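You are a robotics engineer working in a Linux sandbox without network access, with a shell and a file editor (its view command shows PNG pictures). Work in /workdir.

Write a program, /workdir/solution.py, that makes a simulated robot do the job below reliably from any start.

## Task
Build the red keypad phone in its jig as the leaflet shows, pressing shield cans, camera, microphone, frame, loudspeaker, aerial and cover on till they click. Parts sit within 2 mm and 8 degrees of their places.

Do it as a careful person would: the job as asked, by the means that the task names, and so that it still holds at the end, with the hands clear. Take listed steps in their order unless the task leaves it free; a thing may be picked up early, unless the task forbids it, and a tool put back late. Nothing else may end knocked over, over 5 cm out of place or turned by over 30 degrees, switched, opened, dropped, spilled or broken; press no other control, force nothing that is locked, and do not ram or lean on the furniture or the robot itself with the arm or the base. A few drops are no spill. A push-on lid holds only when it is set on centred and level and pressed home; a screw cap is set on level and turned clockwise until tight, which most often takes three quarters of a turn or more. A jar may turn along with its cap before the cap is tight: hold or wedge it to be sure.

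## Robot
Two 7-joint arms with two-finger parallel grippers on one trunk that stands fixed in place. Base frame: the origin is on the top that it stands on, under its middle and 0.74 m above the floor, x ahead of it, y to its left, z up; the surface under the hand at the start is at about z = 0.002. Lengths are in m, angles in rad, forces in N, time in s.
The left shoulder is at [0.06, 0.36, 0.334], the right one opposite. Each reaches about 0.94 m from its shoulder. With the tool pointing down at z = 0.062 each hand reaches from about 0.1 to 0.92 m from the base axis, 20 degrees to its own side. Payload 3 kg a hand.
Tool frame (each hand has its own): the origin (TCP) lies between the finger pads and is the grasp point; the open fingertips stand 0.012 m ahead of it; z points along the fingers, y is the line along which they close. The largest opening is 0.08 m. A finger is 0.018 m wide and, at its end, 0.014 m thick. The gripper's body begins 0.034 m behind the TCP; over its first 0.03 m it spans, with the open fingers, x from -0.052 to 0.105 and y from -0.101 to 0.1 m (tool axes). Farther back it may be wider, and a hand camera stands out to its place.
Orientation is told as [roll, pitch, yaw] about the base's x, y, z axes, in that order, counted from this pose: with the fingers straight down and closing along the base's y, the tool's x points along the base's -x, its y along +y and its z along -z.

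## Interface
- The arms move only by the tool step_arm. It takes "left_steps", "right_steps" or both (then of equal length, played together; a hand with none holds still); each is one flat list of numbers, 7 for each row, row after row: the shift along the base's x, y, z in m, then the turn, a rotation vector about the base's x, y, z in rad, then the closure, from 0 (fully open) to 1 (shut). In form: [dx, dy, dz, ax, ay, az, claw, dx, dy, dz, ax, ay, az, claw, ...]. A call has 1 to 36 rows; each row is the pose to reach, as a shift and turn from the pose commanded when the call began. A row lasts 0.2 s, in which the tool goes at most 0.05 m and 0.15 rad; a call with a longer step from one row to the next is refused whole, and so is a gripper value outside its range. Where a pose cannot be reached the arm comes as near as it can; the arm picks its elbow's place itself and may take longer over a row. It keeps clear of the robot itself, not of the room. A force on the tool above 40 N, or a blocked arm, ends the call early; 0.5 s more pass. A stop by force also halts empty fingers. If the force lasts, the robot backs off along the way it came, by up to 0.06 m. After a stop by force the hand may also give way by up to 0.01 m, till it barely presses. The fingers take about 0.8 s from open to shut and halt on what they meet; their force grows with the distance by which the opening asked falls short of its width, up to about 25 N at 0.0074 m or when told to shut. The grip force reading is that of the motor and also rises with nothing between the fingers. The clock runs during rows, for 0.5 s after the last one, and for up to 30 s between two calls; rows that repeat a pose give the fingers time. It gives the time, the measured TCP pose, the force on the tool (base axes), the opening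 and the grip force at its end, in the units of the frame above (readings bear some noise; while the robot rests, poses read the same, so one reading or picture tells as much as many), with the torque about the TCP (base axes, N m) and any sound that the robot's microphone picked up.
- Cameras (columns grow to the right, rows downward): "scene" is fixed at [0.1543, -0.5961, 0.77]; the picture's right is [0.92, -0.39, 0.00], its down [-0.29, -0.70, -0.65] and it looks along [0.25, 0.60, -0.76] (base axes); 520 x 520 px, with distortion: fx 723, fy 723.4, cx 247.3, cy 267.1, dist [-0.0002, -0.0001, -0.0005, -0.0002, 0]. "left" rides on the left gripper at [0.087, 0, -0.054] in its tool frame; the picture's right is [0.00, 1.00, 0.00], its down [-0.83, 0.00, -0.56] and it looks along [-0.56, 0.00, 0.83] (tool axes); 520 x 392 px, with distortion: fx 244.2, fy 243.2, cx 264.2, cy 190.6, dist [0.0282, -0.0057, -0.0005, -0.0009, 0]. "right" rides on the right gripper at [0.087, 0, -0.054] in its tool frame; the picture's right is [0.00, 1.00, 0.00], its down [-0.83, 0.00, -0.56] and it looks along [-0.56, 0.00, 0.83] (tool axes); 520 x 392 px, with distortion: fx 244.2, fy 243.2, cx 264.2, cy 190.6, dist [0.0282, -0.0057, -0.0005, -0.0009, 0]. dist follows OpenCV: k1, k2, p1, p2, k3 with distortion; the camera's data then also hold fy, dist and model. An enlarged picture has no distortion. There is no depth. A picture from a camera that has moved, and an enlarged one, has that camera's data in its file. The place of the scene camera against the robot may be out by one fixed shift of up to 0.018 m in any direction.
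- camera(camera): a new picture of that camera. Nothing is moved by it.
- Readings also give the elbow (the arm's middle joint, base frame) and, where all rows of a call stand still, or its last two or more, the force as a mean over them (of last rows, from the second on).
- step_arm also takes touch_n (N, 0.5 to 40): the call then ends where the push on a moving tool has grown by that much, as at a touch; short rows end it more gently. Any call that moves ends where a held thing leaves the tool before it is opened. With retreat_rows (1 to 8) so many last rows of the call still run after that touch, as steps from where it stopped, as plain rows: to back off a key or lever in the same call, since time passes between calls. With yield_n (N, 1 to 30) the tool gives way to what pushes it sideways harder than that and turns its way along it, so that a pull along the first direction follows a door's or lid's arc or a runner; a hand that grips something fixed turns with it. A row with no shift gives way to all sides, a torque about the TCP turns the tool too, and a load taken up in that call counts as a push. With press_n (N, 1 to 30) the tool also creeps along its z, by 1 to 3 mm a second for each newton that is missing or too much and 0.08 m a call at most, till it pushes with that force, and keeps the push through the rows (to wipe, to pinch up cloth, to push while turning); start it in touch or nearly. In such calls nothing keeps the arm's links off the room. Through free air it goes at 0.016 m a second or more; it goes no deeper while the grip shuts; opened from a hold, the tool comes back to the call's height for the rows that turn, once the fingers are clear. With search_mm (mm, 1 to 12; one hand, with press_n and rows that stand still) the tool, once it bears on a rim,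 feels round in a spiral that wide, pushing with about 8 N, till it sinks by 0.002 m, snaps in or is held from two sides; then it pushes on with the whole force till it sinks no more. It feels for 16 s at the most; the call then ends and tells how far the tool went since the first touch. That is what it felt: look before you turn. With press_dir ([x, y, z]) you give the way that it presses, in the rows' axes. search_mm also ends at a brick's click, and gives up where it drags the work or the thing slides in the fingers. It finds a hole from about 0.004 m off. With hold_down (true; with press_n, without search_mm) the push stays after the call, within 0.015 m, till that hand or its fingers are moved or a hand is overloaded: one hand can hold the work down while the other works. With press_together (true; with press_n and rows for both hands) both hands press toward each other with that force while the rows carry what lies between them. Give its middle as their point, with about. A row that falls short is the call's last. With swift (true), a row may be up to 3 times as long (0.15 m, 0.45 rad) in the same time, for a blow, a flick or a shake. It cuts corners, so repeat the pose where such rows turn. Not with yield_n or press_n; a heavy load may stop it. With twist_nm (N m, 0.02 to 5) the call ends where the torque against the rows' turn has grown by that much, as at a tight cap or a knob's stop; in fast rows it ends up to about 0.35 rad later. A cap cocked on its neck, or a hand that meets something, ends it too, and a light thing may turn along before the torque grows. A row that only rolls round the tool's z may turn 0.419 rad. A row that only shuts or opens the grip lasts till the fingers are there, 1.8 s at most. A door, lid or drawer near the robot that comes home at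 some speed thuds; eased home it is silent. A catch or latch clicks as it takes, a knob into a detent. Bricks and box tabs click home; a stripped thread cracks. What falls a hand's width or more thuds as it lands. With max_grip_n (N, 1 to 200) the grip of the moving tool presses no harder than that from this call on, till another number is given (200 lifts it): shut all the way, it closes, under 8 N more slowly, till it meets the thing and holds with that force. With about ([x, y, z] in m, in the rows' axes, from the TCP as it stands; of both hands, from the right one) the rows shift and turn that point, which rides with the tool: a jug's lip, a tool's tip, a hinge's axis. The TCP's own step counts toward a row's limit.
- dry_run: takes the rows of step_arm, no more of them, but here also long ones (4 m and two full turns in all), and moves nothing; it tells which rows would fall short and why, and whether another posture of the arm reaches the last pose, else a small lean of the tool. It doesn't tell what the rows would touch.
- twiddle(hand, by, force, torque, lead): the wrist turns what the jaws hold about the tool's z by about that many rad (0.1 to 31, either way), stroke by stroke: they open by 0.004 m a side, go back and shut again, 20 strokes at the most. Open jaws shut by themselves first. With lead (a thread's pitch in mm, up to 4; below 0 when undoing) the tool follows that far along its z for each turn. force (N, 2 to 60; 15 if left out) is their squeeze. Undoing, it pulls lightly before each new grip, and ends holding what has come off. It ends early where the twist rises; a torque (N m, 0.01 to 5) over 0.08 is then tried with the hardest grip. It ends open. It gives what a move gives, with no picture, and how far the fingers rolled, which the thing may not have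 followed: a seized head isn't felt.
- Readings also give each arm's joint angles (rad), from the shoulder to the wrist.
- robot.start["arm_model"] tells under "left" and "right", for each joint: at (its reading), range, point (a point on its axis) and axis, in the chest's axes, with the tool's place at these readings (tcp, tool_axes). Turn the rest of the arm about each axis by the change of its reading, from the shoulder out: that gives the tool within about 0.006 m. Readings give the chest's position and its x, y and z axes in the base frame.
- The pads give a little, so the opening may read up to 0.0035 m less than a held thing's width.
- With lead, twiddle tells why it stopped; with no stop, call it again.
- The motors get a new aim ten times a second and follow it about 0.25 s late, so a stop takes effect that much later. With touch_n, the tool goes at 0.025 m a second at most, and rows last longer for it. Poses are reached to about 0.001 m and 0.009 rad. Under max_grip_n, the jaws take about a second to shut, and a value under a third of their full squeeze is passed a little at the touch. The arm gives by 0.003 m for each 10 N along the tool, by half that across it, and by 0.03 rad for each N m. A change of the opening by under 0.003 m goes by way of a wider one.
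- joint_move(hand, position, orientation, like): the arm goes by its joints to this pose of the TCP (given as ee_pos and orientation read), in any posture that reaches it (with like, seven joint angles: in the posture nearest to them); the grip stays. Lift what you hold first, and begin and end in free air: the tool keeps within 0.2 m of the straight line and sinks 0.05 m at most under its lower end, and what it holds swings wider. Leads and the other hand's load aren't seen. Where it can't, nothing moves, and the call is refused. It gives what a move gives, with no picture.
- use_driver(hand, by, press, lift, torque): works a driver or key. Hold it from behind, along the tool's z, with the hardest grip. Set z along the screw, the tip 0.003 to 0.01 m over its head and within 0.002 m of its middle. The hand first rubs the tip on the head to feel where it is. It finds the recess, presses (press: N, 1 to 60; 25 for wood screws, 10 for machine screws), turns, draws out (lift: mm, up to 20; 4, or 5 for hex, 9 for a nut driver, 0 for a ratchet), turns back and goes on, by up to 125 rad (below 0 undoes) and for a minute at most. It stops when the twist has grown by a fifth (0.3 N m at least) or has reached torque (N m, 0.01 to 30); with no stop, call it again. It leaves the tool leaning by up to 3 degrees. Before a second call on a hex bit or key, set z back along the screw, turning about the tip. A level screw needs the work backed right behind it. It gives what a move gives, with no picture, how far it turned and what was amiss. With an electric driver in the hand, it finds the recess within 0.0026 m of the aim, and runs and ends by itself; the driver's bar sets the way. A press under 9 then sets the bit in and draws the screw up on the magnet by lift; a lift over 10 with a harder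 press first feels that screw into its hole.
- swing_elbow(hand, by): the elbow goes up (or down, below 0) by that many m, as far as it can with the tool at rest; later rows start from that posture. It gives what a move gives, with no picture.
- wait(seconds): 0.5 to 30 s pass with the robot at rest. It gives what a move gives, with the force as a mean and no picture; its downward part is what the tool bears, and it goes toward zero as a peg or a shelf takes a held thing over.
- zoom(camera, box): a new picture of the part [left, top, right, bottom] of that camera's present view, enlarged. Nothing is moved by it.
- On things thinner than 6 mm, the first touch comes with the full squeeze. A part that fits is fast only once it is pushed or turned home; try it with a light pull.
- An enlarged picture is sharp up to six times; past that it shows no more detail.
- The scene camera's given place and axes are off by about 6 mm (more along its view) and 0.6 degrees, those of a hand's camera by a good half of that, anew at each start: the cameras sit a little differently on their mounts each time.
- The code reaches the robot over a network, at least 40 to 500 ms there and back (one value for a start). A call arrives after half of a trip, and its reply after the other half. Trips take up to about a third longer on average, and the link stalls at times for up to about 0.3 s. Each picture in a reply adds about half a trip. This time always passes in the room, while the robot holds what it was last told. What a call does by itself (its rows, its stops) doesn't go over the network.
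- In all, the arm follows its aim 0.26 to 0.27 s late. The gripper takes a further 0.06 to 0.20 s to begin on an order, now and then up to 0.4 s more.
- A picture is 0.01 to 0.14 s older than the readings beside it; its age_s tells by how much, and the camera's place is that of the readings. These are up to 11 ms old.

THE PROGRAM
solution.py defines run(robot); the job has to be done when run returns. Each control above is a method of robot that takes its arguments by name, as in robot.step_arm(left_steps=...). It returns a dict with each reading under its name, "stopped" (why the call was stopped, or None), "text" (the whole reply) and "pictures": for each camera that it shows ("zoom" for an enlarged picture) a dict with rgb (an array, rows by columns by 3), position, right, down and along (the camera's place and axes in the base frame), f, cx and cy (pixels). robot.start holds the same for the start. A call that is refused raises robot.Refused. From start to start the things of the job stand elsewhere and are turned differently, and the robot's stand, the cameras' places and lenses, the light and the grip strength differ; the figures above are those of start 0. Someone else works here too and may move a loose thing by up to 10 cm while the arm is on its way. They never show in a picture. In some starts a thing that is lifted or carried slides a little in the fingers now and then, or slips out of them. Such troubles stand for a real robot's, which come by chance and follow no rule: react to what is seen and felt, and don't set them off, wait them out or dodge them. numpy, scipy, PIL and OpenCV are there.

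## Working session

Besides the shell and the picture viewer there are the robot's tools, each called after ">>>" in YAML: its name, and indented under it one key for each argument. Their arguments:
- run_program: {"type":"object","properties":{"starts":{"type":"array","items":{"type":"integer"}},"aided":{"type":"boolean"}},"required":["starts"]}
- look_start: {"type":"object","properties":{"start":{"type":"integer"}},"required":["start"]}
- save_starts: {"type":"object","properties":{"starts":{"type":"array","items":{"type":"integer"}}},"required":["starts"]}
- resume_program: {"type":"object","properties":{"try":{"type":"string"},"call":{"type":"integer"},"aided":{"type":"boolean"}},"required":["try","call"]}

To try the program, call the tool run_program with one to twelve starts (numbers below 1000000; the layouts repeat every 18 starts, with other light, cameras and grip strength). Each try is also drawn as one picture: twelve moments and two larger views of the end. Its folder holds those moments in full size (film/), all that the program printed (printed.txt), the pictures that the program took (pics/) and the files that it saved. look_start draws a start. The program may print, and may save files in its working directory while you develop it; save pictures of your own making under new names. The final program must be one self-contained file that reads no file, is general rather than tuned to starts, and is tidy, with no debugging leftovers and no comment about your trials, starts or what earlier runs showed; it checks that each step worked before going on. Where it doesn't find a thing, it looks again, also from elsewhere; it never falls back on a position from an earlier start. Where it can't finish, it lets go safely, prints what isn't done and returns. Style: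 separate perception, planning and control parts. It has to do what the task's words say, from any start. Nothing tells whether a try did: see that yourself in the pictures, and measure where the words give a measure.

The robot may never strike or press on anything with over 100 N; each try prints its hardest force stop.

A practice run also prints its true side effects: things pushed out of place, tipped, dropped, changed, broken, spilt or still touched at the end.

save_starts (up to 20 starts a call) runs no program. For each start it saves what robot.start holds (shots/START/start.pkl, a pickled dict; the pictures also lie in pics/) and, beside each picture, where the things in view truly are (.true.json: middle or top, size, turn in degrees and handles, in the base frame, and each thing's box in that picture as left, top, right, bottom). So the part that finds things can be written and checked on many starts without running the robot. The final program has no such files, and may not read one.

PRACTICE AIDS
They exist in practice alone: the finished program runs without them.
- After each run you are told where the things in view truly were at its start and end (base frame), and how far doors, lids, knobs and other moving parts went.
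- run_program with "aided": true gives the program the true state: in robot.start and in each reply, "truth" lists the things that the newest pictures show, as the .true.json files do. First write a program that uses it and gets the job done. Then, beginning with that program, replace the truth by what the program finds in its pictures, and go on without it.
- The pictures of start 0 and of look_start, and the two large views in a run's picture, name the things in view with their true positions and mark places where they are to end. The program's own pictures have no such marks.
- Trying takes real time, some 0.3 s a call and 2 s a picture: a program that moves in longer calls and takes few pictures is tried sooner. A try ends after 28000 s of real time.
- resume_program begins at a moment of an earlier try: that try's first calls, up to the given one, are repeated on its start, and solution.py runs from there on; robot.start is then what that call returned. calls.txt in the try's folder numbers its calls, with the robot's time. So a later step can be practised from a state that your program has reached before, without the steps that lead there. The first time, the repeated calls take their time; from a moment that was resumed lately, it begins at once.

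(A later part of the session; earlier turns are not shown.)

>>> run_program:
  starts: [1]
  aided: true

```text
start 1: the program ran to its end; ended at 5 s after 14 calls; force stops 0; side effects: none; picture: runs/003_start1/film.png
truly, at the start (base frame, m): front shell middle [0.519, 0.313, 0.006], turned 101.0 degrees; keypad middle [0.148, 0.08, 0.015], turned -116.0 degrees; display middle [0.188, 0.15, 0.014], turned -123.0 degrees; earpiece middle [0.356, -0.1, 0.015], turned -89.0 degrees; circuit board middle [0.228, 0.222, 0.015], turned -117.0 degrees; vibration motor middle [0.311, -0.193, 0.015], turned -89.0 degrees; earphone jack middle [0.311, -0.237, 0.016], turned -89.0 degrees; torch module middle [0.262, -0.099, 0.016], turned -89.0 degrees; sim card middle [0.261, -0.226, 0.016], turned -87.0 degrees; phone battery middle [0.144, -0.097, 0.004], turned 80.0 degrees; large shield can middle [0.246, -0.237, 0.01], turned 130.0 degrees; small shield can middle [0.357, -0.194, 0.012], turned -89.0 degrees; phone camera middle [0.357, -0.236, 0.016], turned -89.0 degrees; inner frame middle [0.453, 0.111, 0.005], turned 149.0 degrees; round loudspeaker middle [0.31, -0.143, 0.016], turned -89.0 degrees; aerial middle [0.262, -0.161, 0.015], turned -89.0 degrees
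truly, at the end (base frame, m): front shell middle [0.519, 0.313, 0.006], turned 101.0 degrees; keypad middle [0.148, 0.08, 0.015], turned -116.0 degrees; display middle [0.188, 0.15, 0.014], turned -123.0 degrees; earpiece middle [0.356, -0.1, 0.015], turned -89.0 degrees; circuit board middle [0.228, 0.222, 0.015], turned -117.0 degrees; vibration motor middle [0.311, -0.193, 0.015], turned -89.0 degrees; earphone jack middle [0.311, -0.237, 0.016], turned -89.0 degrees; torch module middle [0.262, -0.099, 0.016], turned -89.0 degrees; sim card middle [0.261, -0.226, 0.016], turned -87.0 degrees; phone battery middle [0.144, -0.097, 0.004], turned 80.0 degrees; large shield can middle [0.246, -0.237, 0.01], turned 130.0 degrees; small shield can middle [0.357, -0.194, 0.012], turned -89.0 degrees; phone camera middle [0.357, -0.236, 0.016], turned -89.0 degrees; inner frame middle [0.453, 0.111, 0.005], turned 149.0 degrees; round loudspeaker middle [0.31, -0.143, 0.016], turned -89.0 degrees; aerial middle [0.262, -0.161, 0.015], turned -89.0 degrees
4, -0.9993,  0.    ]), 'down': array([-0.9186, -0.0344, -0.3938]), 'along': array([ 0.3935,  0.0147, -0.9192]), 'f': 3806.7, 'cx': -433.9, 'cy': 988.0, 'age_s': 0.041, 'rgb': (520, 520, 3)}
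[{'name': 'front shell', 'centre': [0.519, 0.313, 0.006], 'size': [0.054, 0.128, 0.008], 'yaw': 101.0, 'tilt': 0, 'foot_top_z': [0.002, 0.01]}, {'name': 'keypad', 'centre': [0.148, 0.08, 0.015], 'size': [0.05, 0.047, 0.005], 'yaw': -116.0, 'tilt': 1, 'foot_top_z': [0.012, 0.017]}, {'name': 'display', 'centre': [0.188, 0.15, 0.014], 'size': [0.043, 0.059, 0.003], 'yaw': -123.0, 'tilt': 1, 'foot_top_z': [0.012, 0.016]}, {'name': 'earpiece', 'centre': [0.356, -0.1, 0.015], 'size': [0.015, 0.007, 0.003], 'yaw': -89.0, 'tilt': 0, 'foot_top_z': [0.013, 0.016]}, {'name': 'circuit board', 'centre': [0.228, 0.222, 0.015], 'size': [0.05, 0.124, 0.004], 'yaw': -117.0, 'tilt': 1, 'foot_top_z': [0.012, 0.018]}, {'name': 'vibration motor', 'centre': [0.311, -0.193, 0.015], 'size': [0.01, 0.01, 0.003], 'yaw': -89.0, 'tilt': 0, 'foot_top_z': [0.013, 0.016]}, {'name': 'earphone jack', 'centre': [0.311, -0.237, 0.016], 'size': [0.007, 0.013, 0.005], 'yaw': -89.0, 'tilt': 0, 'foot_top_z': [0.013, 0.018]}, {'name': 'torch module', 'centre': [0.262, -0.099, 0.016], 'size': [0.01, 0.009, 0.006], 'yaw': -89.0, 'tilt': 0, 'foot_top_z': [0.013, 0.019]}, {'name': 'sim card', 'centre': [0.261, -0.226, 0.016], 'size': [0.015, 0.025, 0.001], 'yaw': -87.0, 'tilt': 19, 'foot_top_z': [0.011, 0.021]}, {'name': 'phone battery', 'centre': [0.144, -0.097, 0.004], 'size': [0.04, 0.055, 0.007], 'yaw': 80.0, 'tilt': 0, 'foot_top_z': [0.0, 0.007]}, {'name': 'large shield can', 'centre': [0.246, -0.237, 0.01], 'size': [0.024, 0.02, 0.003], 'yaw': 130.0, 'tilt': 15, 'foot_top_z': [0.006, 0.014]}, {'name': 'small shield can', 'centre': [0.357, -0.194, 0.012], 'size': [0.015, 0.013, 0.003], 'yaw': -89.0, 'tilt': 0, 'foot_top_z': [0.011, 0.014]}, {'name': 'phone camera', 'centre': [0.357, -0.236, 0.016], 'size': [0.008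, 0.008, 0.006], 'yaw': -89.0, 'tilt': 0, 'foot_top_z': [0.013, 0.019]}, {'name': 'inner frame', 'centre': [0.453, 0.111, 0.005], 'size': [0.05, 0.124, 0.007], 'yaw': 149.0, 'tilt': 0, 'foot_top_z': [0.002, 0.009]}, {'name': 'round loudspeaker', 'centre': [0.31, -0.143, 0.016], 'size': [0.024, 0.024, 0.006], 'yaw': -89.0, 'tilt': 0, 'foot_top_z': [0.013, 0.019]}, {'name': 'aerial', 'centre': [0.262, -0.161, 0.015], 'size': [0.04, 0.009, 0.004], 'yaw': -89.0, 'tilt': 0, 'foot_top_z': [0.013, 0.018]}]
```

```bash
cd /workdir; ls runs/003_start1 runs/003_start1/*/; head -c 3000 runs/003_start1/printed.txt; cat runs/003_start1/calls.txt; python3 -c "
from PIL import Image
import glob
im=Image.new('RGB',(520*4,520*3))
for j in range(3):
  for i in range(4):
    f=glob.glob(f'runs/003_start1/**/z_{j}_{i}.png',recursive=True)[0]
    im.paste(Image.open(f),(520*i,520*j))
im.save('tmp/a.png')
"
```

```text
runs/003_start1:
calls.txt
film
film.png
pics
printed.txt
solution.py
z_0_0.png
z_0_1.png
z_0_2.png
z_0_3.png
z_1_0.png
z_1_1.png
z_1_2.png
z_1_3.png
z_2_0.png
z_2_1.png
z_2_2.png
z_2_3.png

runs/003_start1/film/:
00_0s.png
01_0s.png
02_0s.png
03_2s.png
04_2s.png
05_2s.png
06_2s.png
07_2s.png
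08_2s.png
09_5s.png
10_5s.png
11_5s.png

runs/003_start1/pics/:
000_left.json
000_left.png
000_right.json
000_right.png
000_scene.json
000_scene.png
002_scene.json
002_scene.png
003_zoom.json
003_zoom.png
004_zoom.json
004_zoom.png
005_zoom.json
005_zoom.png
006_zoom.json
006_zoom.png
007_zoom.json
007_zoom.png
008_zoom.json
008_zoom.png
009_zoom.json
009_zoom.png
010_zoom.json
010_zoom.png
011_zoom.json
011_zoom.png
012_zoom.json
012_zoom.png
013_zoom.json
013_zoom.png
014_zoom.json
014_zoom.png
['front shell', 'keypad', 'display', 'earpiece', 'circuit board', 'vibration motor', 'earphone jack', 'torch module', 'sim card', 'phone battery', 'large shield can', 'small shield can', 'phone camera', 'inner frame', 'round loudspeaker', 'aerial']
clock: 1.9
left_ee_pos: [0.561, 0.4188, 0.4298]
left_orientation: [-0.002, 0.0, 0.0]
left_contact_force: [-0.5, 0.1, 0.2]
left_torque: [-0.01, 0.0, 0.02]
left_width: 0.0798
left_grasp_force: 0.1
left_joint angles: [0.065, -0.183, -0.168, 2.021, -0.03, 1.302, -0.093]
left_elbow: [0.0825, 0.3737, 0.6605]
right_ee_pos: [0.5874, -0.3971, 0.3708]
right_orientation: [0.0, 0.0, 0.0]
right_contact_force: [0.1, -0.1, 0.2]
right_torque: [0.03, -0.01, -0.03]
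right_width: 0.08
right_grasp_force: 0.0
right_joint angles: [-0.024, -0.084, -0.045, 2.066, -0.003, 1.159, -0.068]
right_elbow: [0.1129, -0.3676, 0.6544]
left joints allow a turn about the tool's z of: [3.665, -2.094]
right joints allow a turn about the tool's z of: [2.094, -3.491]
chest position: [-0.0002, -0.0001, 0.334]
chest axes: [[1.0, 0.0001, 0.0], [-0.0001, 1.0, 0.0], [0.0, 0.0, 1.0]]
dict_keys(['stopped', 'text', 'clock', 'left_ee_pos', 'left_orientation', 'left_contact_force', 'left_torque', 'left_width', 'left_grasp_force', 'left_joint angles', 'left_elbow', 'right_ee_pos', 'right_orientation', 'right_contact_force', 'right_torque', 'right_width', 'right_grasp_force', 'right_joint angles', 'right_elbow', "left joints allow a turn about the tool's z of", "right joints allow a turn about the tool's z of", 'chest position', 'chest axes', 'truth', 'pictures']) dict_keys([])
taken
dict_keys(['stopped', 'text', 'taken', 'truth', 'pictures'])
6.50 times; it has an f, cx and cy of its own
{'position': array([-0.0485,  0.0227,  0.9906]), 'right': array([ 0.0374, -0.9993,  0.    ]), 'down': array([-0.9186, -0.0344, -0.3938]), 'along': array([ 0.3935,  0.0147, -0.9192]), 'f': 3806.7, 'cx': -433.9, 'cy': 988.0, 'age_s': 0.041, 'rgb': (520, 520, 3)}
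[{'name': 'front shell', 'centre': [0.519, 0.313, 0.006], 'size': [0.054, 0.128, 0.008], 'yaw': 101.0, 'tilt': 0, 'foot_top_z': [0.002, 0.01]}, {'name': 'keypad', 'centre': [0.148, 0.08, 0.015], 'size': [0.05, 0.047, 0.005], 'yaw': -116.0, 'tilt': 1, 'foot_top_z': [0.012, 0.017]}, {'name': 'display', 'centre': [0.188, 0.15, 0.014], 'size': [0.043, 0.059, 0.003], 'yaw': -123.0, 'tilt': 1, 'foot_top_z': [0.012, 0.016]}, {'name': 'earpiece', 'centre': [0.356, -0.1, 0.015], 'size': [0.015, 0.007, 0.003], 'yaw': -89.0, 'tilt': 0, 'foot_top_z': [0.013, 0.016]}, {'name': 'circuit board', 'centre': [0.228, 0.222, 0.015], 'size': [0.05, 0.124, 0.004], 'yaw': -117.0, 'tilt': 1, 'foot_top_z': [0.012, 0.018]}, {'name': 'vibration motor', 'centre': [0.311, -0.193, 0.015], 'size': [0.01, 0.01, 0.003], 'yaw': -89.0, 'tilt': 0, 'foot_top_z': [0.013, 0.016]}, {'name': 'earphone jack', 'centre': [0.311, -0.237, 0.016], 'size': [0.007, 0.013, 0.005], 'yaw': -89.0, 'tilt': 0, 'foot_top_z': [0.013, 0.018]}, {'name': 'torch module', 'ce1 1.9 s step_arm
2 2.0 s camera
3 2.1 s zoom
4 2.4 s zoom
5 2.6 s zoom
6 2.8 s zoom
7 3.0 s zoom
8 3.2 s zoom
9 3.4 s zoom
10 3.6 s zoom
11 3.8 s zoom
12 4.1 s zoom
13 4.3 s zoom
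14 4.5 s zoom
```

View /workdir/tmp/a.png

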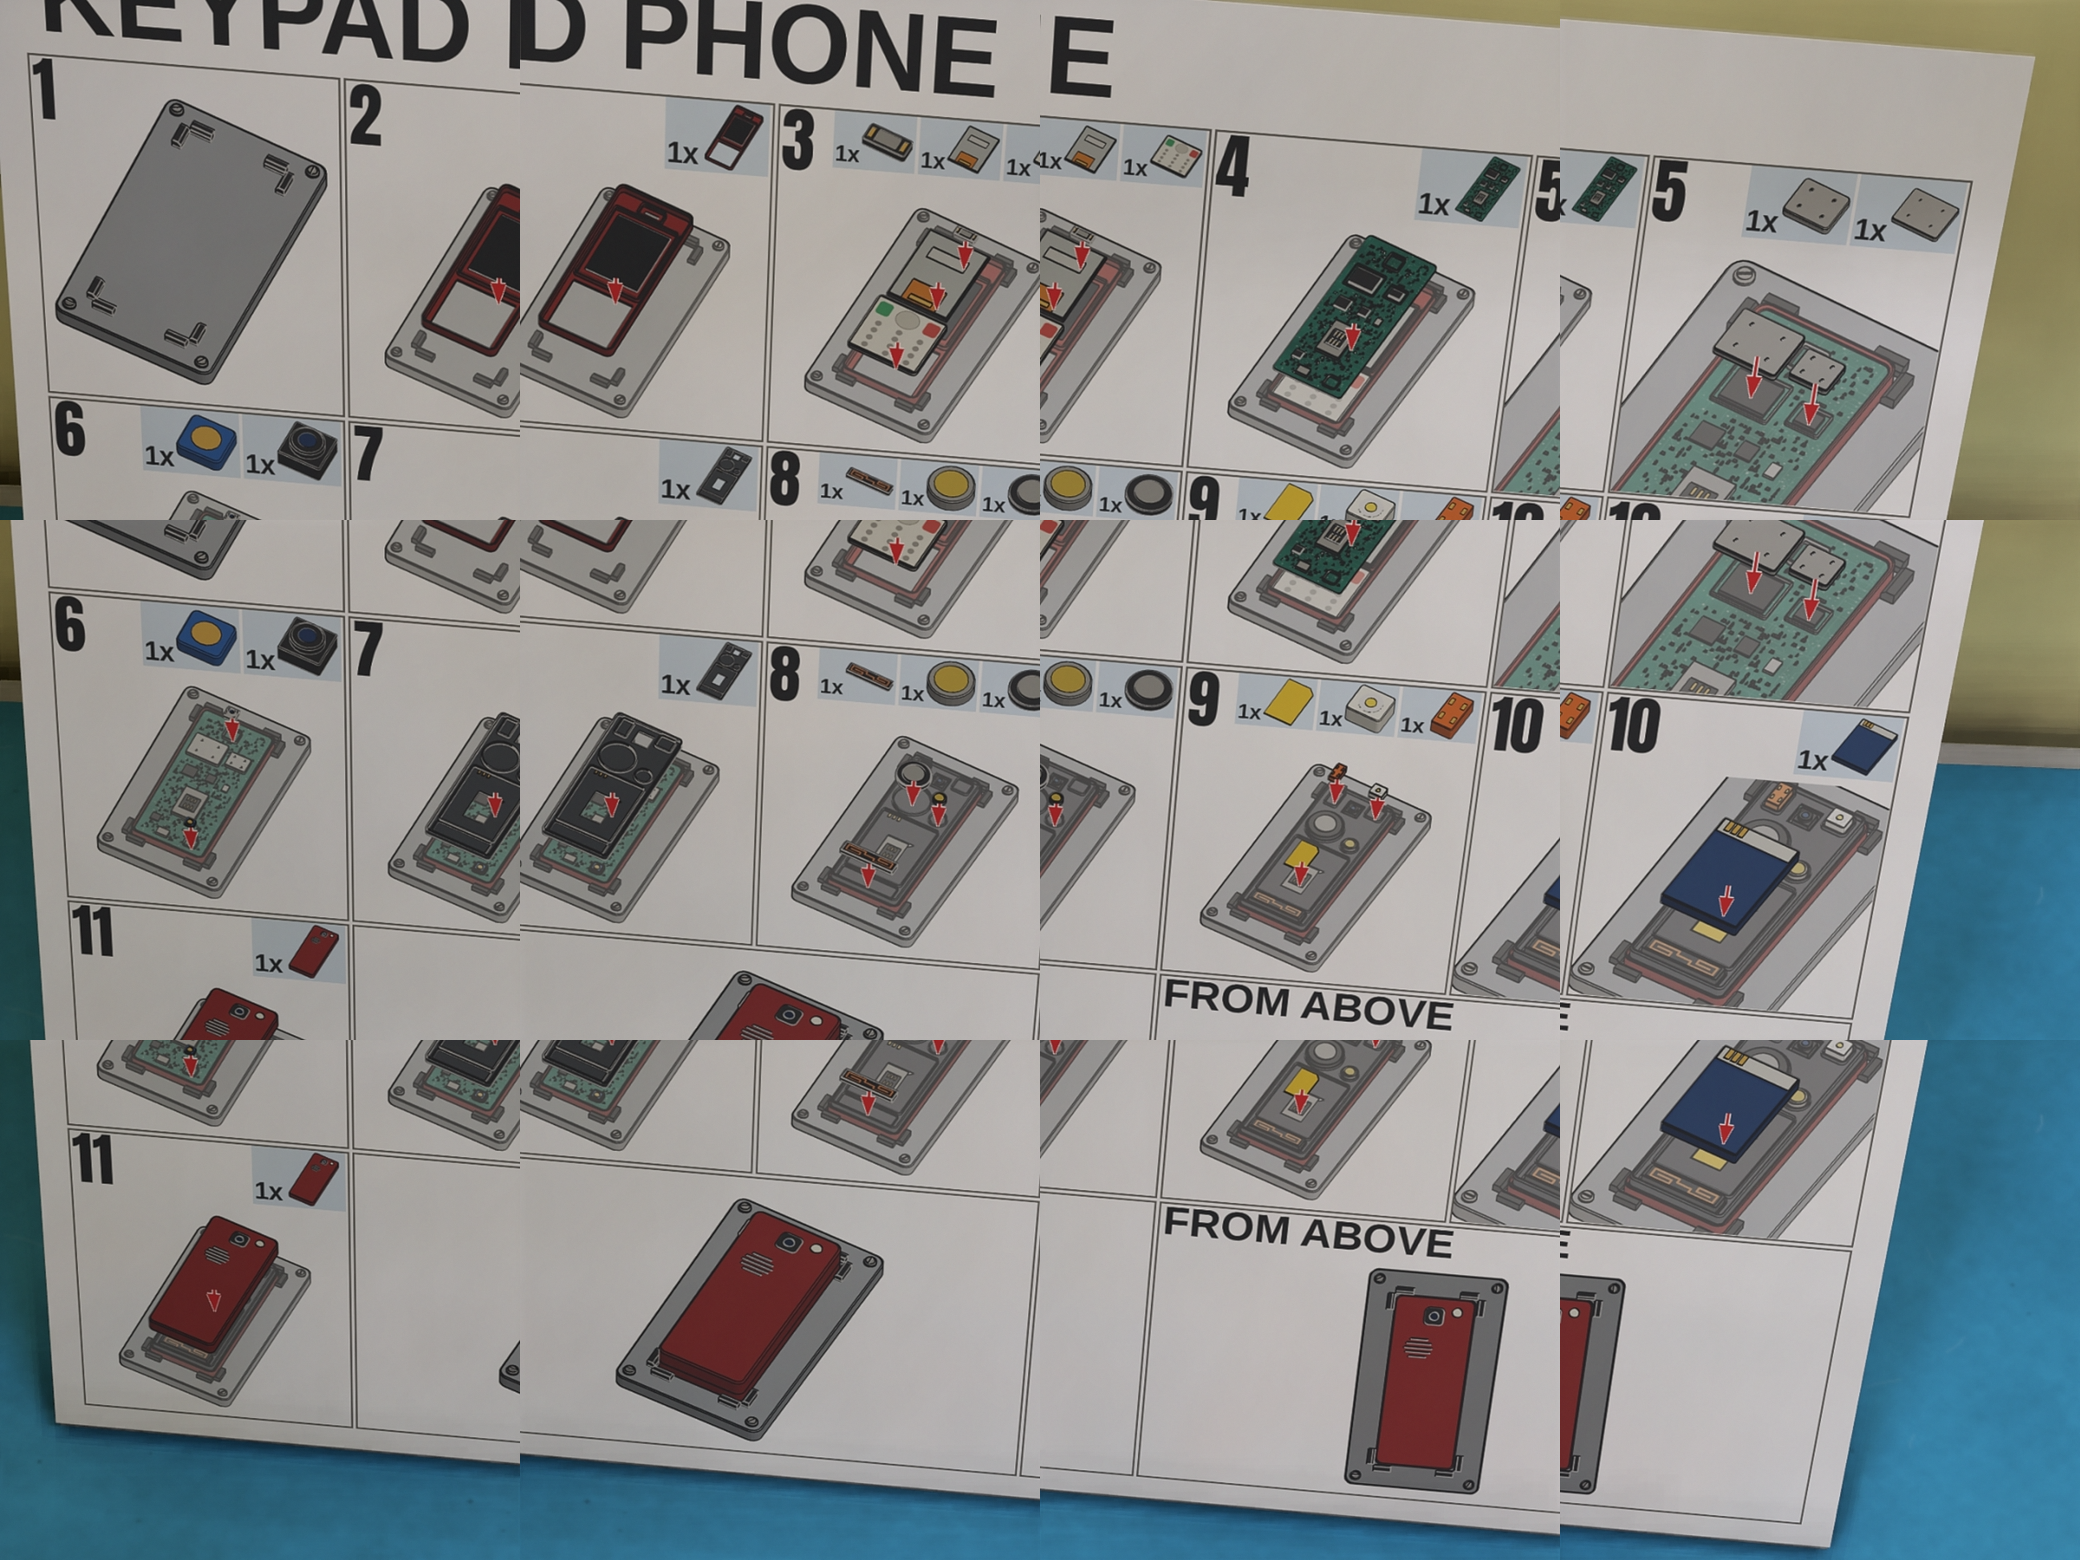

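View /workdir/runs/003_start1/film.png

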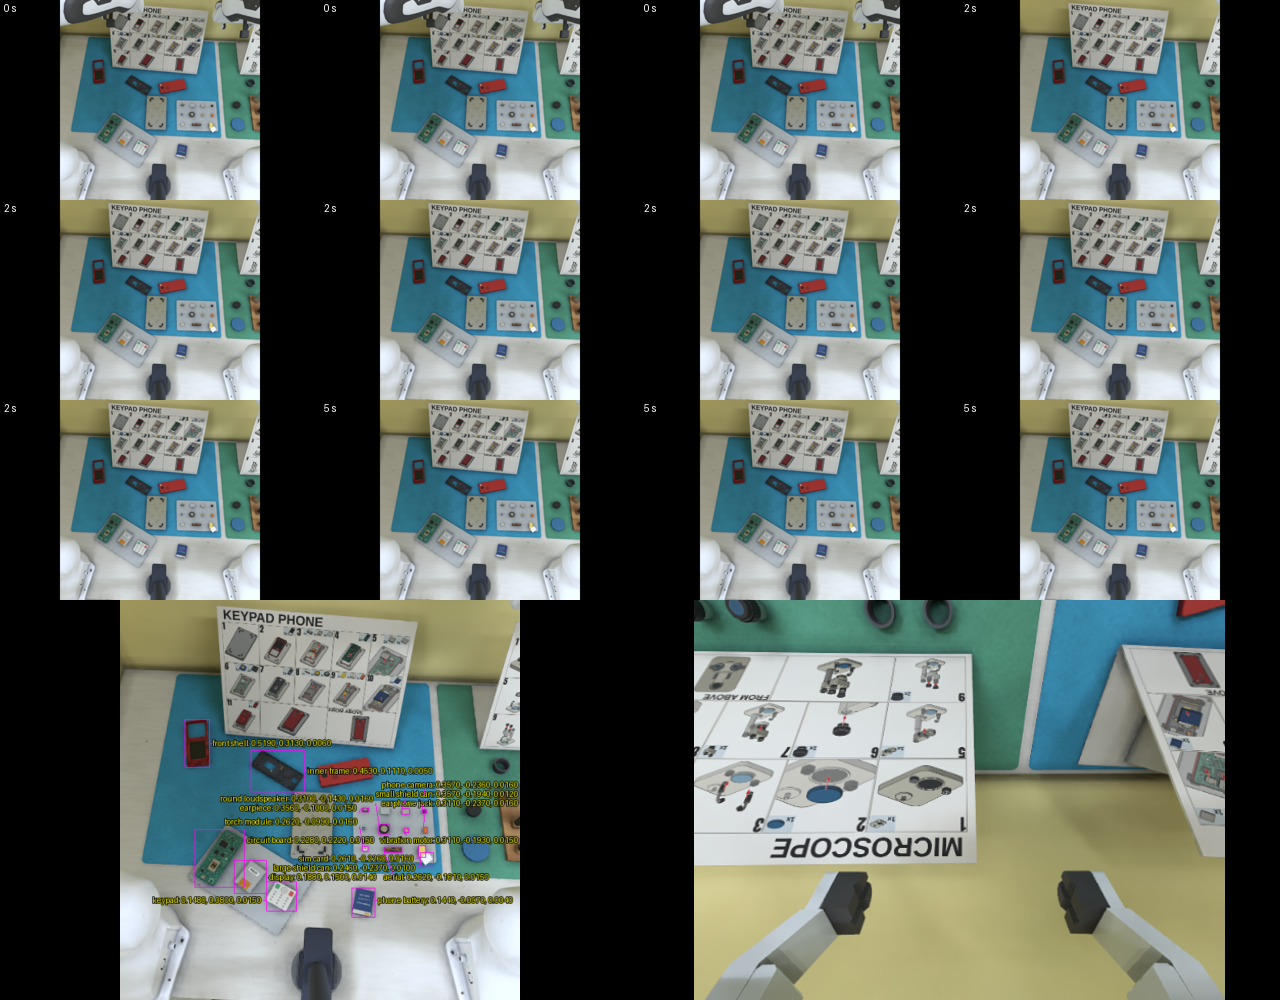

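```bash
cd /workdir; mkdir -p dev; cat > dev/xlib.py <<'EOF'
import numpy as np, pickle
from scipy.spatial.transform import Rotation as Rot
from PIL import Image
R0=np.diag([-1.,1,-1])
def rpy(o): return Rot.from_euler('xyz',o).as_matrix()@R0
def down(yaw,pitch=0,roll=0): return Rot.from_euler('z',yaw).as_matrix()@Rot.from_euler('xy',[roll,pitch]).as_matrix()@R0
CAM=np.array([.087,0,-.054]); AL=np.array([-.5617,0,.8273])
class X:
    def __init__(s,robot):
        s.r=robot; s.s=dict(robot.start); s.claw={'left':0,'right':0}; s.n=0
    def pose(s,h): return np.array(s.s[h+'_ee_pos']),rpy(s.s[h+'_orientation'])
    def go(s,h,p,R=None,claw=None,v=0.045,hold=0,**k):
        for _ in range(5):
            p0,Ra=s.pose(h)
            if R is None: R=Ra
            if claw is not None: s.claw[h]=claw
            d=np.array(p)-p0; w=Rot.from_matrix(R@Ra.T).as_rotvec()
            n=int(max(1,np.ceil(np.linalg.norm(d)/v),np.ceil(np.linalg.norm(w)/.14)))
            rows=[]
            for i in range(1,min(n,36-hold)+1): rows+=[*map(float,d*i/n),*map(float,w*i/n),s.claw[h]]
            rows+=rows[-7:]*hold
            r=s.r.step_arm(**{h+'_steps':rows},**k); s.s.update(r)
            if r['stopped']: print('STOP',r['stopped'])
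            if n<=36-hold or r['stopped']: return r
    def look(s,h,pt,dist,yaw=0,pitch=0.5965):
        R=down(yaw,pitch); p=np.array(pt)-R@(CAM+AL*dist)
        return s.go(h,p,R)
    def snap(s,h,name,z=1,c=None):
        if z==1: r=s.r.camera(camera=h); p=r['pictures'][h]
        else:
            c=c if c is not None else (264,190)
            w=260/z; r=s.r.zoom(camera=h,box=[float(c[0]-w),float(c[1]-w),float(c[0]+w),float(c[1]+w)]); p=r['pictures']['zoom']
        p=dict(p); p['truth']=r.get('truth')
        if h!='scene': p['pose']=s.pose(h); p['width']=s.s[h+'_width']
        pickle.dump(p,open(name+'.pkl','wb')); return p
EOF
cat > solution.py <<'EOF'
import sys
EOF
cat dev/xlib.py >> solution.py; cat >> solution.py <<'EOF'
def run(robot):
    x=X(robot)
    T={'front shell':[0.536, 0.316, 0.006],'frame':[0.44, 0.156, 0.005],'board':[0.3, 0.315, 0.015],'display':[0.267, 0.24, 0.015],'keypad':[0.234, 0.167, 0.015],'jig':[0.31,0.04,0.01]}
    x.go('right',[0.4,-0.3,0.3])
    x.go('left',[0.4,0.33,0.27])
    for n,p in T.items():
        x.look('left',p,0.19 if n!='frame' else .2,yaw=0 if n in('board','display','keypad','jig') else 0.0)
        print(n,x.pose('left')[0],x.s['left_joint angles'])
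        x.snap('left',n.replace(' ','')+'_1')
        x.snap('left',n.replace(' ','')+'_z',z=2.8 if n in('front shell','frame','board') else 2 if n=='jig' else 5)
        if n=='jig':
            x.snap('left','fingerL',z=5,c=(150,290)); x.snap('left','fingerR',z=5,c=(378,290))
    x.go('left',[0.35,0.35,0.25],down(0))
    T={'tray':[0.283, -0.128, 0.016],'cover':[0.43,-0.07,.014],'battery':[0.421, -0.309, 0.006],'can':[0.353, -0.278, 0.003]}
    for n,p in T.items():
        x.look('right',p,0.19)
        print(n,x.pose('right')[0],x.s['right_joint angles'])
        x.snap('right',n+'_1')
        x.snap('right',n+'_z',z={'tray':1.8,'cover':2.6,'battery':5,'can':6}[n])
    for i,xx in enumerate([.235,.282,.328]):
        for j,yy in enumerate([-.08,-.175]):
            x.look('right',[xx,yy,.016],.15)
            x.snap('right',f't{i}{j}a',z=6,c=(264-35,190));x.snap('right',f't{i}{j}b',z=6,c=(264+35,190))
EOF
```

```text
(no output)
```

>>> run_program:
  starts: [0]
  aided: true

```text
start 0: the program ran to its end; ended at 34 s after 53 calls; force stops 0; side effects: pressed on wally- with the arm or base; picture: runs/004_start0/film.png
truly, at the start (base frame, m): front shell middle [0.536, 0.316, 0.006], turned -115.0 degrees; keypad middle [0.234, 0.167, 0.015], turned -111.0 degrees; display middle [0.267, 0.24, 0.015], turned -118.0 degrees; earpiece middle [0.33, -0.062, 0.015], turned -91.0 degrees; circuit board middle [0.3, 0.315, 0.015], turned -112.0 degrees; vibration motor middle [0.282, -0.153, 0.015], turned -91.0 degrees; earphone jack middle [0.281, -0.197, 0.016], turned -91.0 degrees; torch module middle [0.236, -0.058, 0.016], turned -91.0 degrees; sim card middle [0.233, -0.184, 0.013], turned -91.0 degrees; phone battery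 middle [0.421, -0.309, 0.006], turned 176.0 degrees; large shield can middle [0.353, -0.278, 0.003], turned -134.0 degrees; small shield can middle [0.328, -0.156, 0.012], turned -91.0 degrees; phone camera middle [0.327, -0.198, 0.016], turned -91.0 degrees; microphone middle [0.284, -0.057, 0.014], turned -91.0 degrees; inner frame middle [0.44, 0.156, 0.005], turned -2.0 degrees; round loudspeaker middle [0.283, -0.103, 0.016], turned -91.0 degrees
truly, at the end (base frame, m): keypad middle [0.234, 0.167, 0.015], turned -111.0 degrees; display middle [0.267, 0.24, 0.015], turned -118.0 degrees; earpiece middle [0.33, -0.062, 0.015], turned -91.0 degrees; circuit board middle [0.3, 0.315, 0.015], turned -112.0 degrees; vibration motor middle [0.282, -0.153, 0.015], turned -91.0 degrees; earphone jack middle [0.281, -0.197, 0.016], turned -91.0 degrees; torch module middle [0.236, -0.058, 0.016], turned -91.0 degrees; sim card middle [0.233, -0.184, 0.013], turned -91.0 degrees; phone battery middle [0.421, -0.309, 0.006], turned 176.0 degrees; large shield can middle [0.353, -0.278, 0.003], turned -134.0 degrees; small shield can middle [0.328, -0.156, 0.012], turned -91.0 degrees; phone camera middle [0.327, -0.198, 0.016], turned -91.0 degrees; microphone middle [0.284, -0.057, 0.014], turned -91.0 degrees; inner frame middle [0.44, 0.156, 0.005], turned -2.0 degrees; round loudspeaker middle [0.283, -0.103, 0.016], turned -91.0 degrees; aerial middle [0.235, -0.12, 0.015], turned -91.0 degrees
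STOP stopped in row 6 (left hand): the arm was blocked (hand on something outside); the commanded pose is now the measured one
front shell [0.5575 0.3183 0.1136] [0.005, 0.515, 0.07, 1.909, 0.01, 1.314, 0.068]
frame [0.4808 0.1569 0.1132] [0.173, 0.426, 0.206, 2.08, 0.14, 1.206, 0.295]
board [0.3435 0.3118 0.1094] [0.028, 0.044, 0.101, 2.674, 0.079, 1.016, 0.07]
display [0.3061 0.2405 0.11  ] [0.136, -0.003, 0.209, 2.738, 0.236, 0.986, 0.161]
keypad [0.2795 0.1683 0.1146] [0.248, -0.003, 0.319, 2.723, 0.368, 0.974, 0.276]
jig [0.3508 0.041  0.1023] [0.34, 0.342, 0.356, 2.293, 0.3, 1.023, 0.478]
tray [ 0.3255 -0.128   0.1141] [0.454, 0.14, 0.127, 2.527, 0.346, 1.025, 0.319]
cover [ 0.4693 -0.0723  0.1062] [0.424, 0.494, 0.094, 1.981, 0.262, 1.211, 0.363]
battery [ 0.4627 -0.3031  0.1055] [0.197, 0.314, -0.082, 2.272, 0.096, 1.147, 0.044]
can [ 0.3949 -0.277   0.0986] [0.239, 0.194, -0.042, 2.492, 0.131, 1.04, 0.094]
```

```bash
cd /workdir; cat > dev/mont.py <<'EOF'
import sys,pickle,numpy as np
from PIL import Image, ImageDraw
def load(f):
    if f.endswith('.pkl'): return Image.fromarray(pickle.load(open(f,'rb'))['rgb'])
    return Image.open(f).convert('RGB')
def mont(fs,out,cols=3,sz=520,labels=None):
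    ims=[load(f) if isinstance(f,str) else Image.fromarray(f) for f in fs]
    ims=[i.resize((int(i.width*sz/max(i.size)),int(i.height*sz/max(i.size))),Image.LANCZOS) for i in ims]
    h=max(i.height for i in ims); w=max(i.width for i in ims)
    im=Image.new('RGB',(w*min(cols,len(ims)),h*((len(ims)+cols-1)//cols)))
    for k,i in enumerate(ims):
        l=labels[k] if labels else (fs[k].split('/')[-1] if isinstance(fs[k],str) else '')
        ImageDraw.Draw(i).text((3,3),l,fill=(255,255,0))
        im.paste(i,(w*(k%cols),h*(k//cols)))
    im.save(out)
if __name__=='__main__':
    mont(sys.argv[3:],'/workdir/tmp/a.png',int(sys.argv[1]),int(sys.argv[2]))
EOF
cd runs/004_start0; python3 ../../dev/mont.py 3 520 frontshell_z.pkl frame_z.pkl board_z.pkl display_z.pkl keypad_z.pkl jig_z.pkl fingerL.pkl cover_z.pkl battery_z.pkl
```

```text
(no output)
```

View /workdir/tmp/a.png

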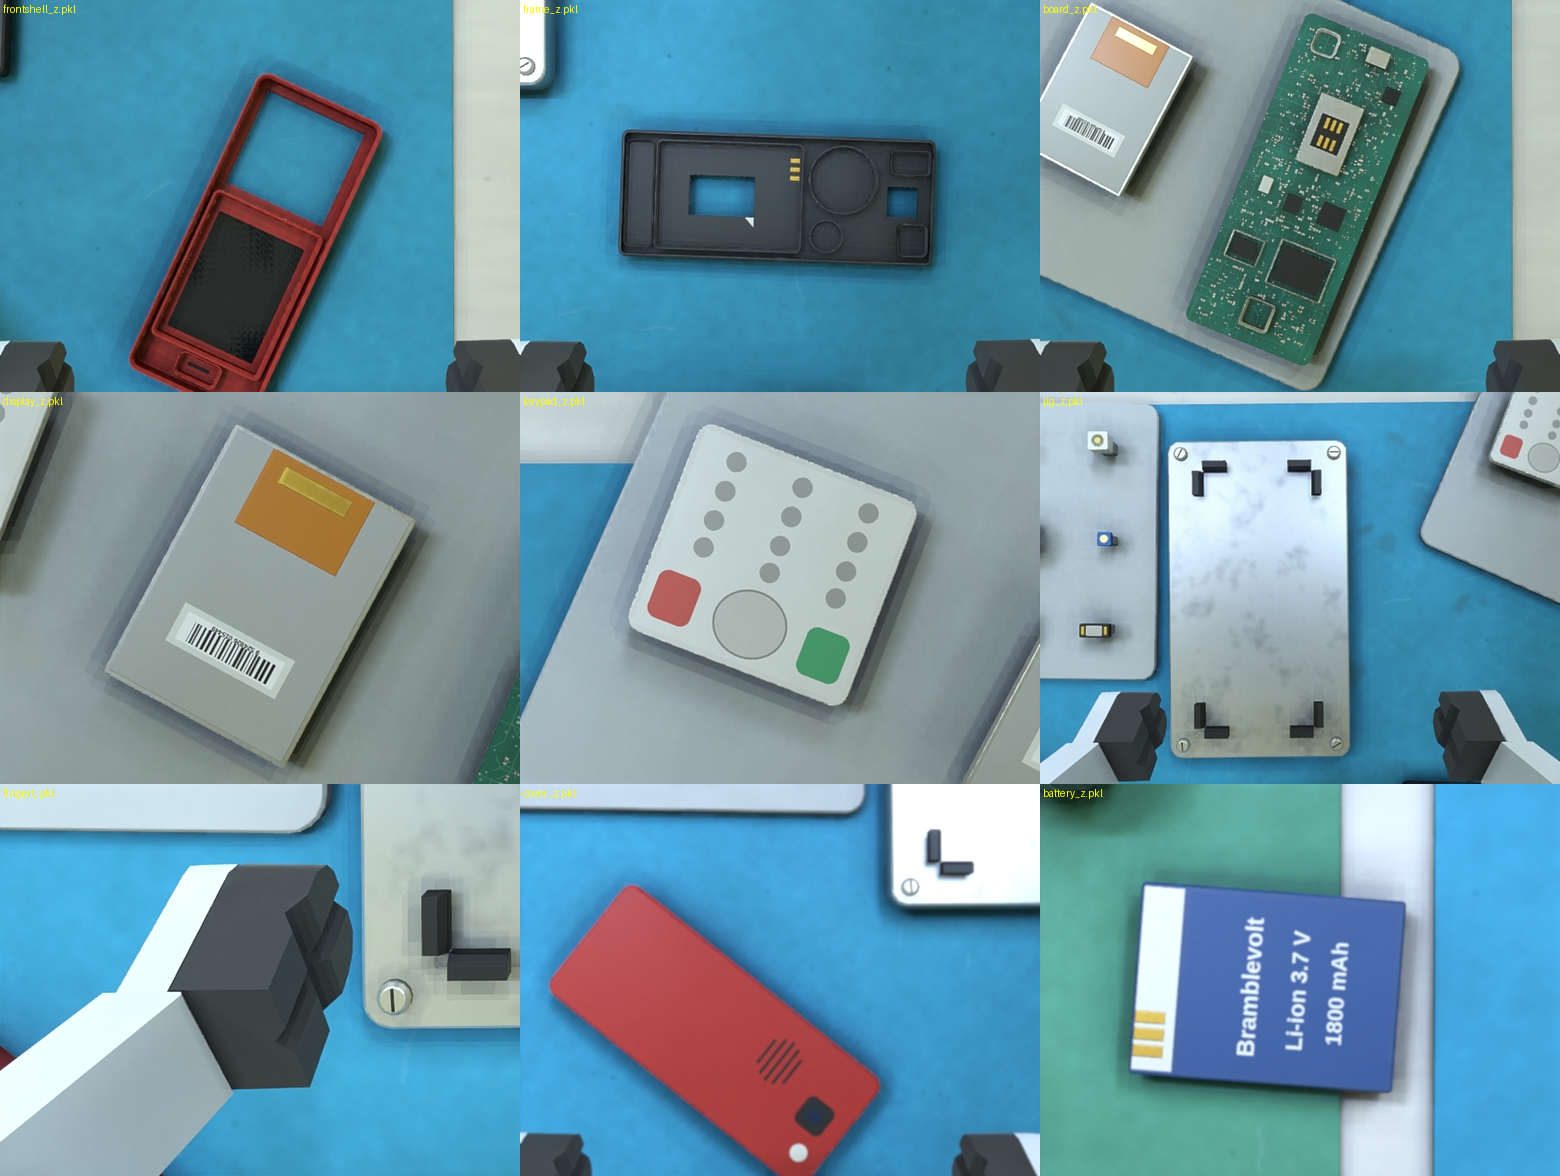

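```bash
cd /workdir/runs/004_start0; python3 ../../dev/mont.py 4 420 tray_z.pkl can_z.pkl t00a.pkl t00b.pkl t01a.pkl t01b.pkl t10a.pkl t10b.pkl t11a.pkl t11b.pkl t20a.pkl t20b.pkl t21a.pkl t21b.pkl tray_1.pkl jig_1.pkl; python3 -c "
import pickle
for n in ['can_z','t00a','fingerL','jig_1','jig_z']:
    p=pickle.load(open(n+'.pkl','rb')); print({k:(v.shape if k=='rgb' else v) for k,v in p.items() if k!='truth'})
"
```

```text
{'position': array([ 0.3538, -0.277 ,  0.1919]), 'right': array([-3.1e-03,  1.0e+00, -9.0e-04]), 'down': array([1.    , 0.0031, 0.0057]), 'along': array([ 5.8e-03, -9.0e-04, -1.0e+00]), 'f': 1100.3, 'cx': 260.9, 'cy': 198.3, 'age_s': 0.021, 'rgb': (392, 520, 3), 'pose': (array([ 0.3949, -0.277 ,  0.0986]), array([[-0.83093902, -0.00366907, -0.55635141],
       [-0.00166188,  0.99999016, -0.00411271],
       [ 0.55636102, -0.00249282, -0.83093694]])), 'width': 0.0798}
{'position': array([ 0.2397, -0.0803,  0.1644]), 'right': array([0.0022, 1.    , 0.0023]), 'down': array([ 1.    , -0.0022, -0.004 ]), 'along': array([-0.004 ,  0.0023, -1.    ]), 'f': 1100.3, 'cx': 417.8, 'cy': 198.3, 'age_s': 0.038, 'rgb': (392, 520, 3), 'pose': (array([ 0.2799, -0.0803,  0.0708]), array([[-8.25333964e-01, -8.70712731e-04, -5.64644215e-01],
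       [-1.65067013e-03,  9.99998259e-01,  8.70712731e-04],
       [ 5.64642473e-01,  1.65067013e-03, -8.25333964e-01]])), 'width': 0.0798}
{'position': array([0.3086, 0.0404, 0.1957]), 'right': array([5.9e-03, 1.0e+00, 2.0e-04]), 'down': array([ 1.    , -0.0059, -0.0028]), 'along': array([-2.8e-03,  2.0e-04, -1.0e+00]), 'f': 925.0, 'cx': 686.6, 'cy': -178.0, 'age_s': 0.026, 'rgb': (392, 520, 3), 'pose': (array([0.3508, 0.041 , 0.1023]), array([[-0.8253253 ,  0.00612924, -0.56462429],
       [ 0.00412666,  0.99997985,  0.00482317],
       [ 0.56464247,  0.00165067, -0.82533396]])), 'width': 0.0802}
{'position': array([0.3085, 0.0404, 0.1956]), 'right': array([0.0063, 1.    , 0.0018]), 'down': array([ 1.    , -0.0063, -0.004 ]), 'along': array([-0.004 ,  0.0018, -1.    ]), 'f': 244.2, 'cx': 264.2, 'cy': 190.6, 'fy': 243.2, 'dist': array([ 0.0282, -0.0057, -0.0005, -0.0009,  0.    ]), 'model': 'radial', 'age_s': 0.032, 'rgb': (392, 520, 3), 'pose': (array([0.3508, 0.041 , 0.1023]), array([[-0.8253253 ,  0.00612924, -0.56462429],
       [ 0.00412666,  0.99997985,  0.00482317],
       [ 0.56464247,  0.00165067, -0.82533396]])), 'width': 0.0802}
{'position': array([0.3086, 0.0403, 0.1957]), 'right': array([6.1e-03, 1.0e+00, 8.0e-04]), 'down': array([ 1.    , -0.0061, -0.0034]), 'along': array([-3.4e-03,  8.0e-04, -1.0e+00]), 'f': 369.1, 'cx': 260.0, 'cy': 196.4, 'age_s': 0.046, 'rgb': (392, 520, 3), 'pose': (array([0.3508, 0.041 , 0.1023]), array([[-0.8253253 ,  0.00612924, -0.56462429],
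       [ 0.00412666,  0.99997985,  0.00482317],
       [ 0.56464247,  0.00165067, -0.82533396]])), 'width': 0.0802}
```

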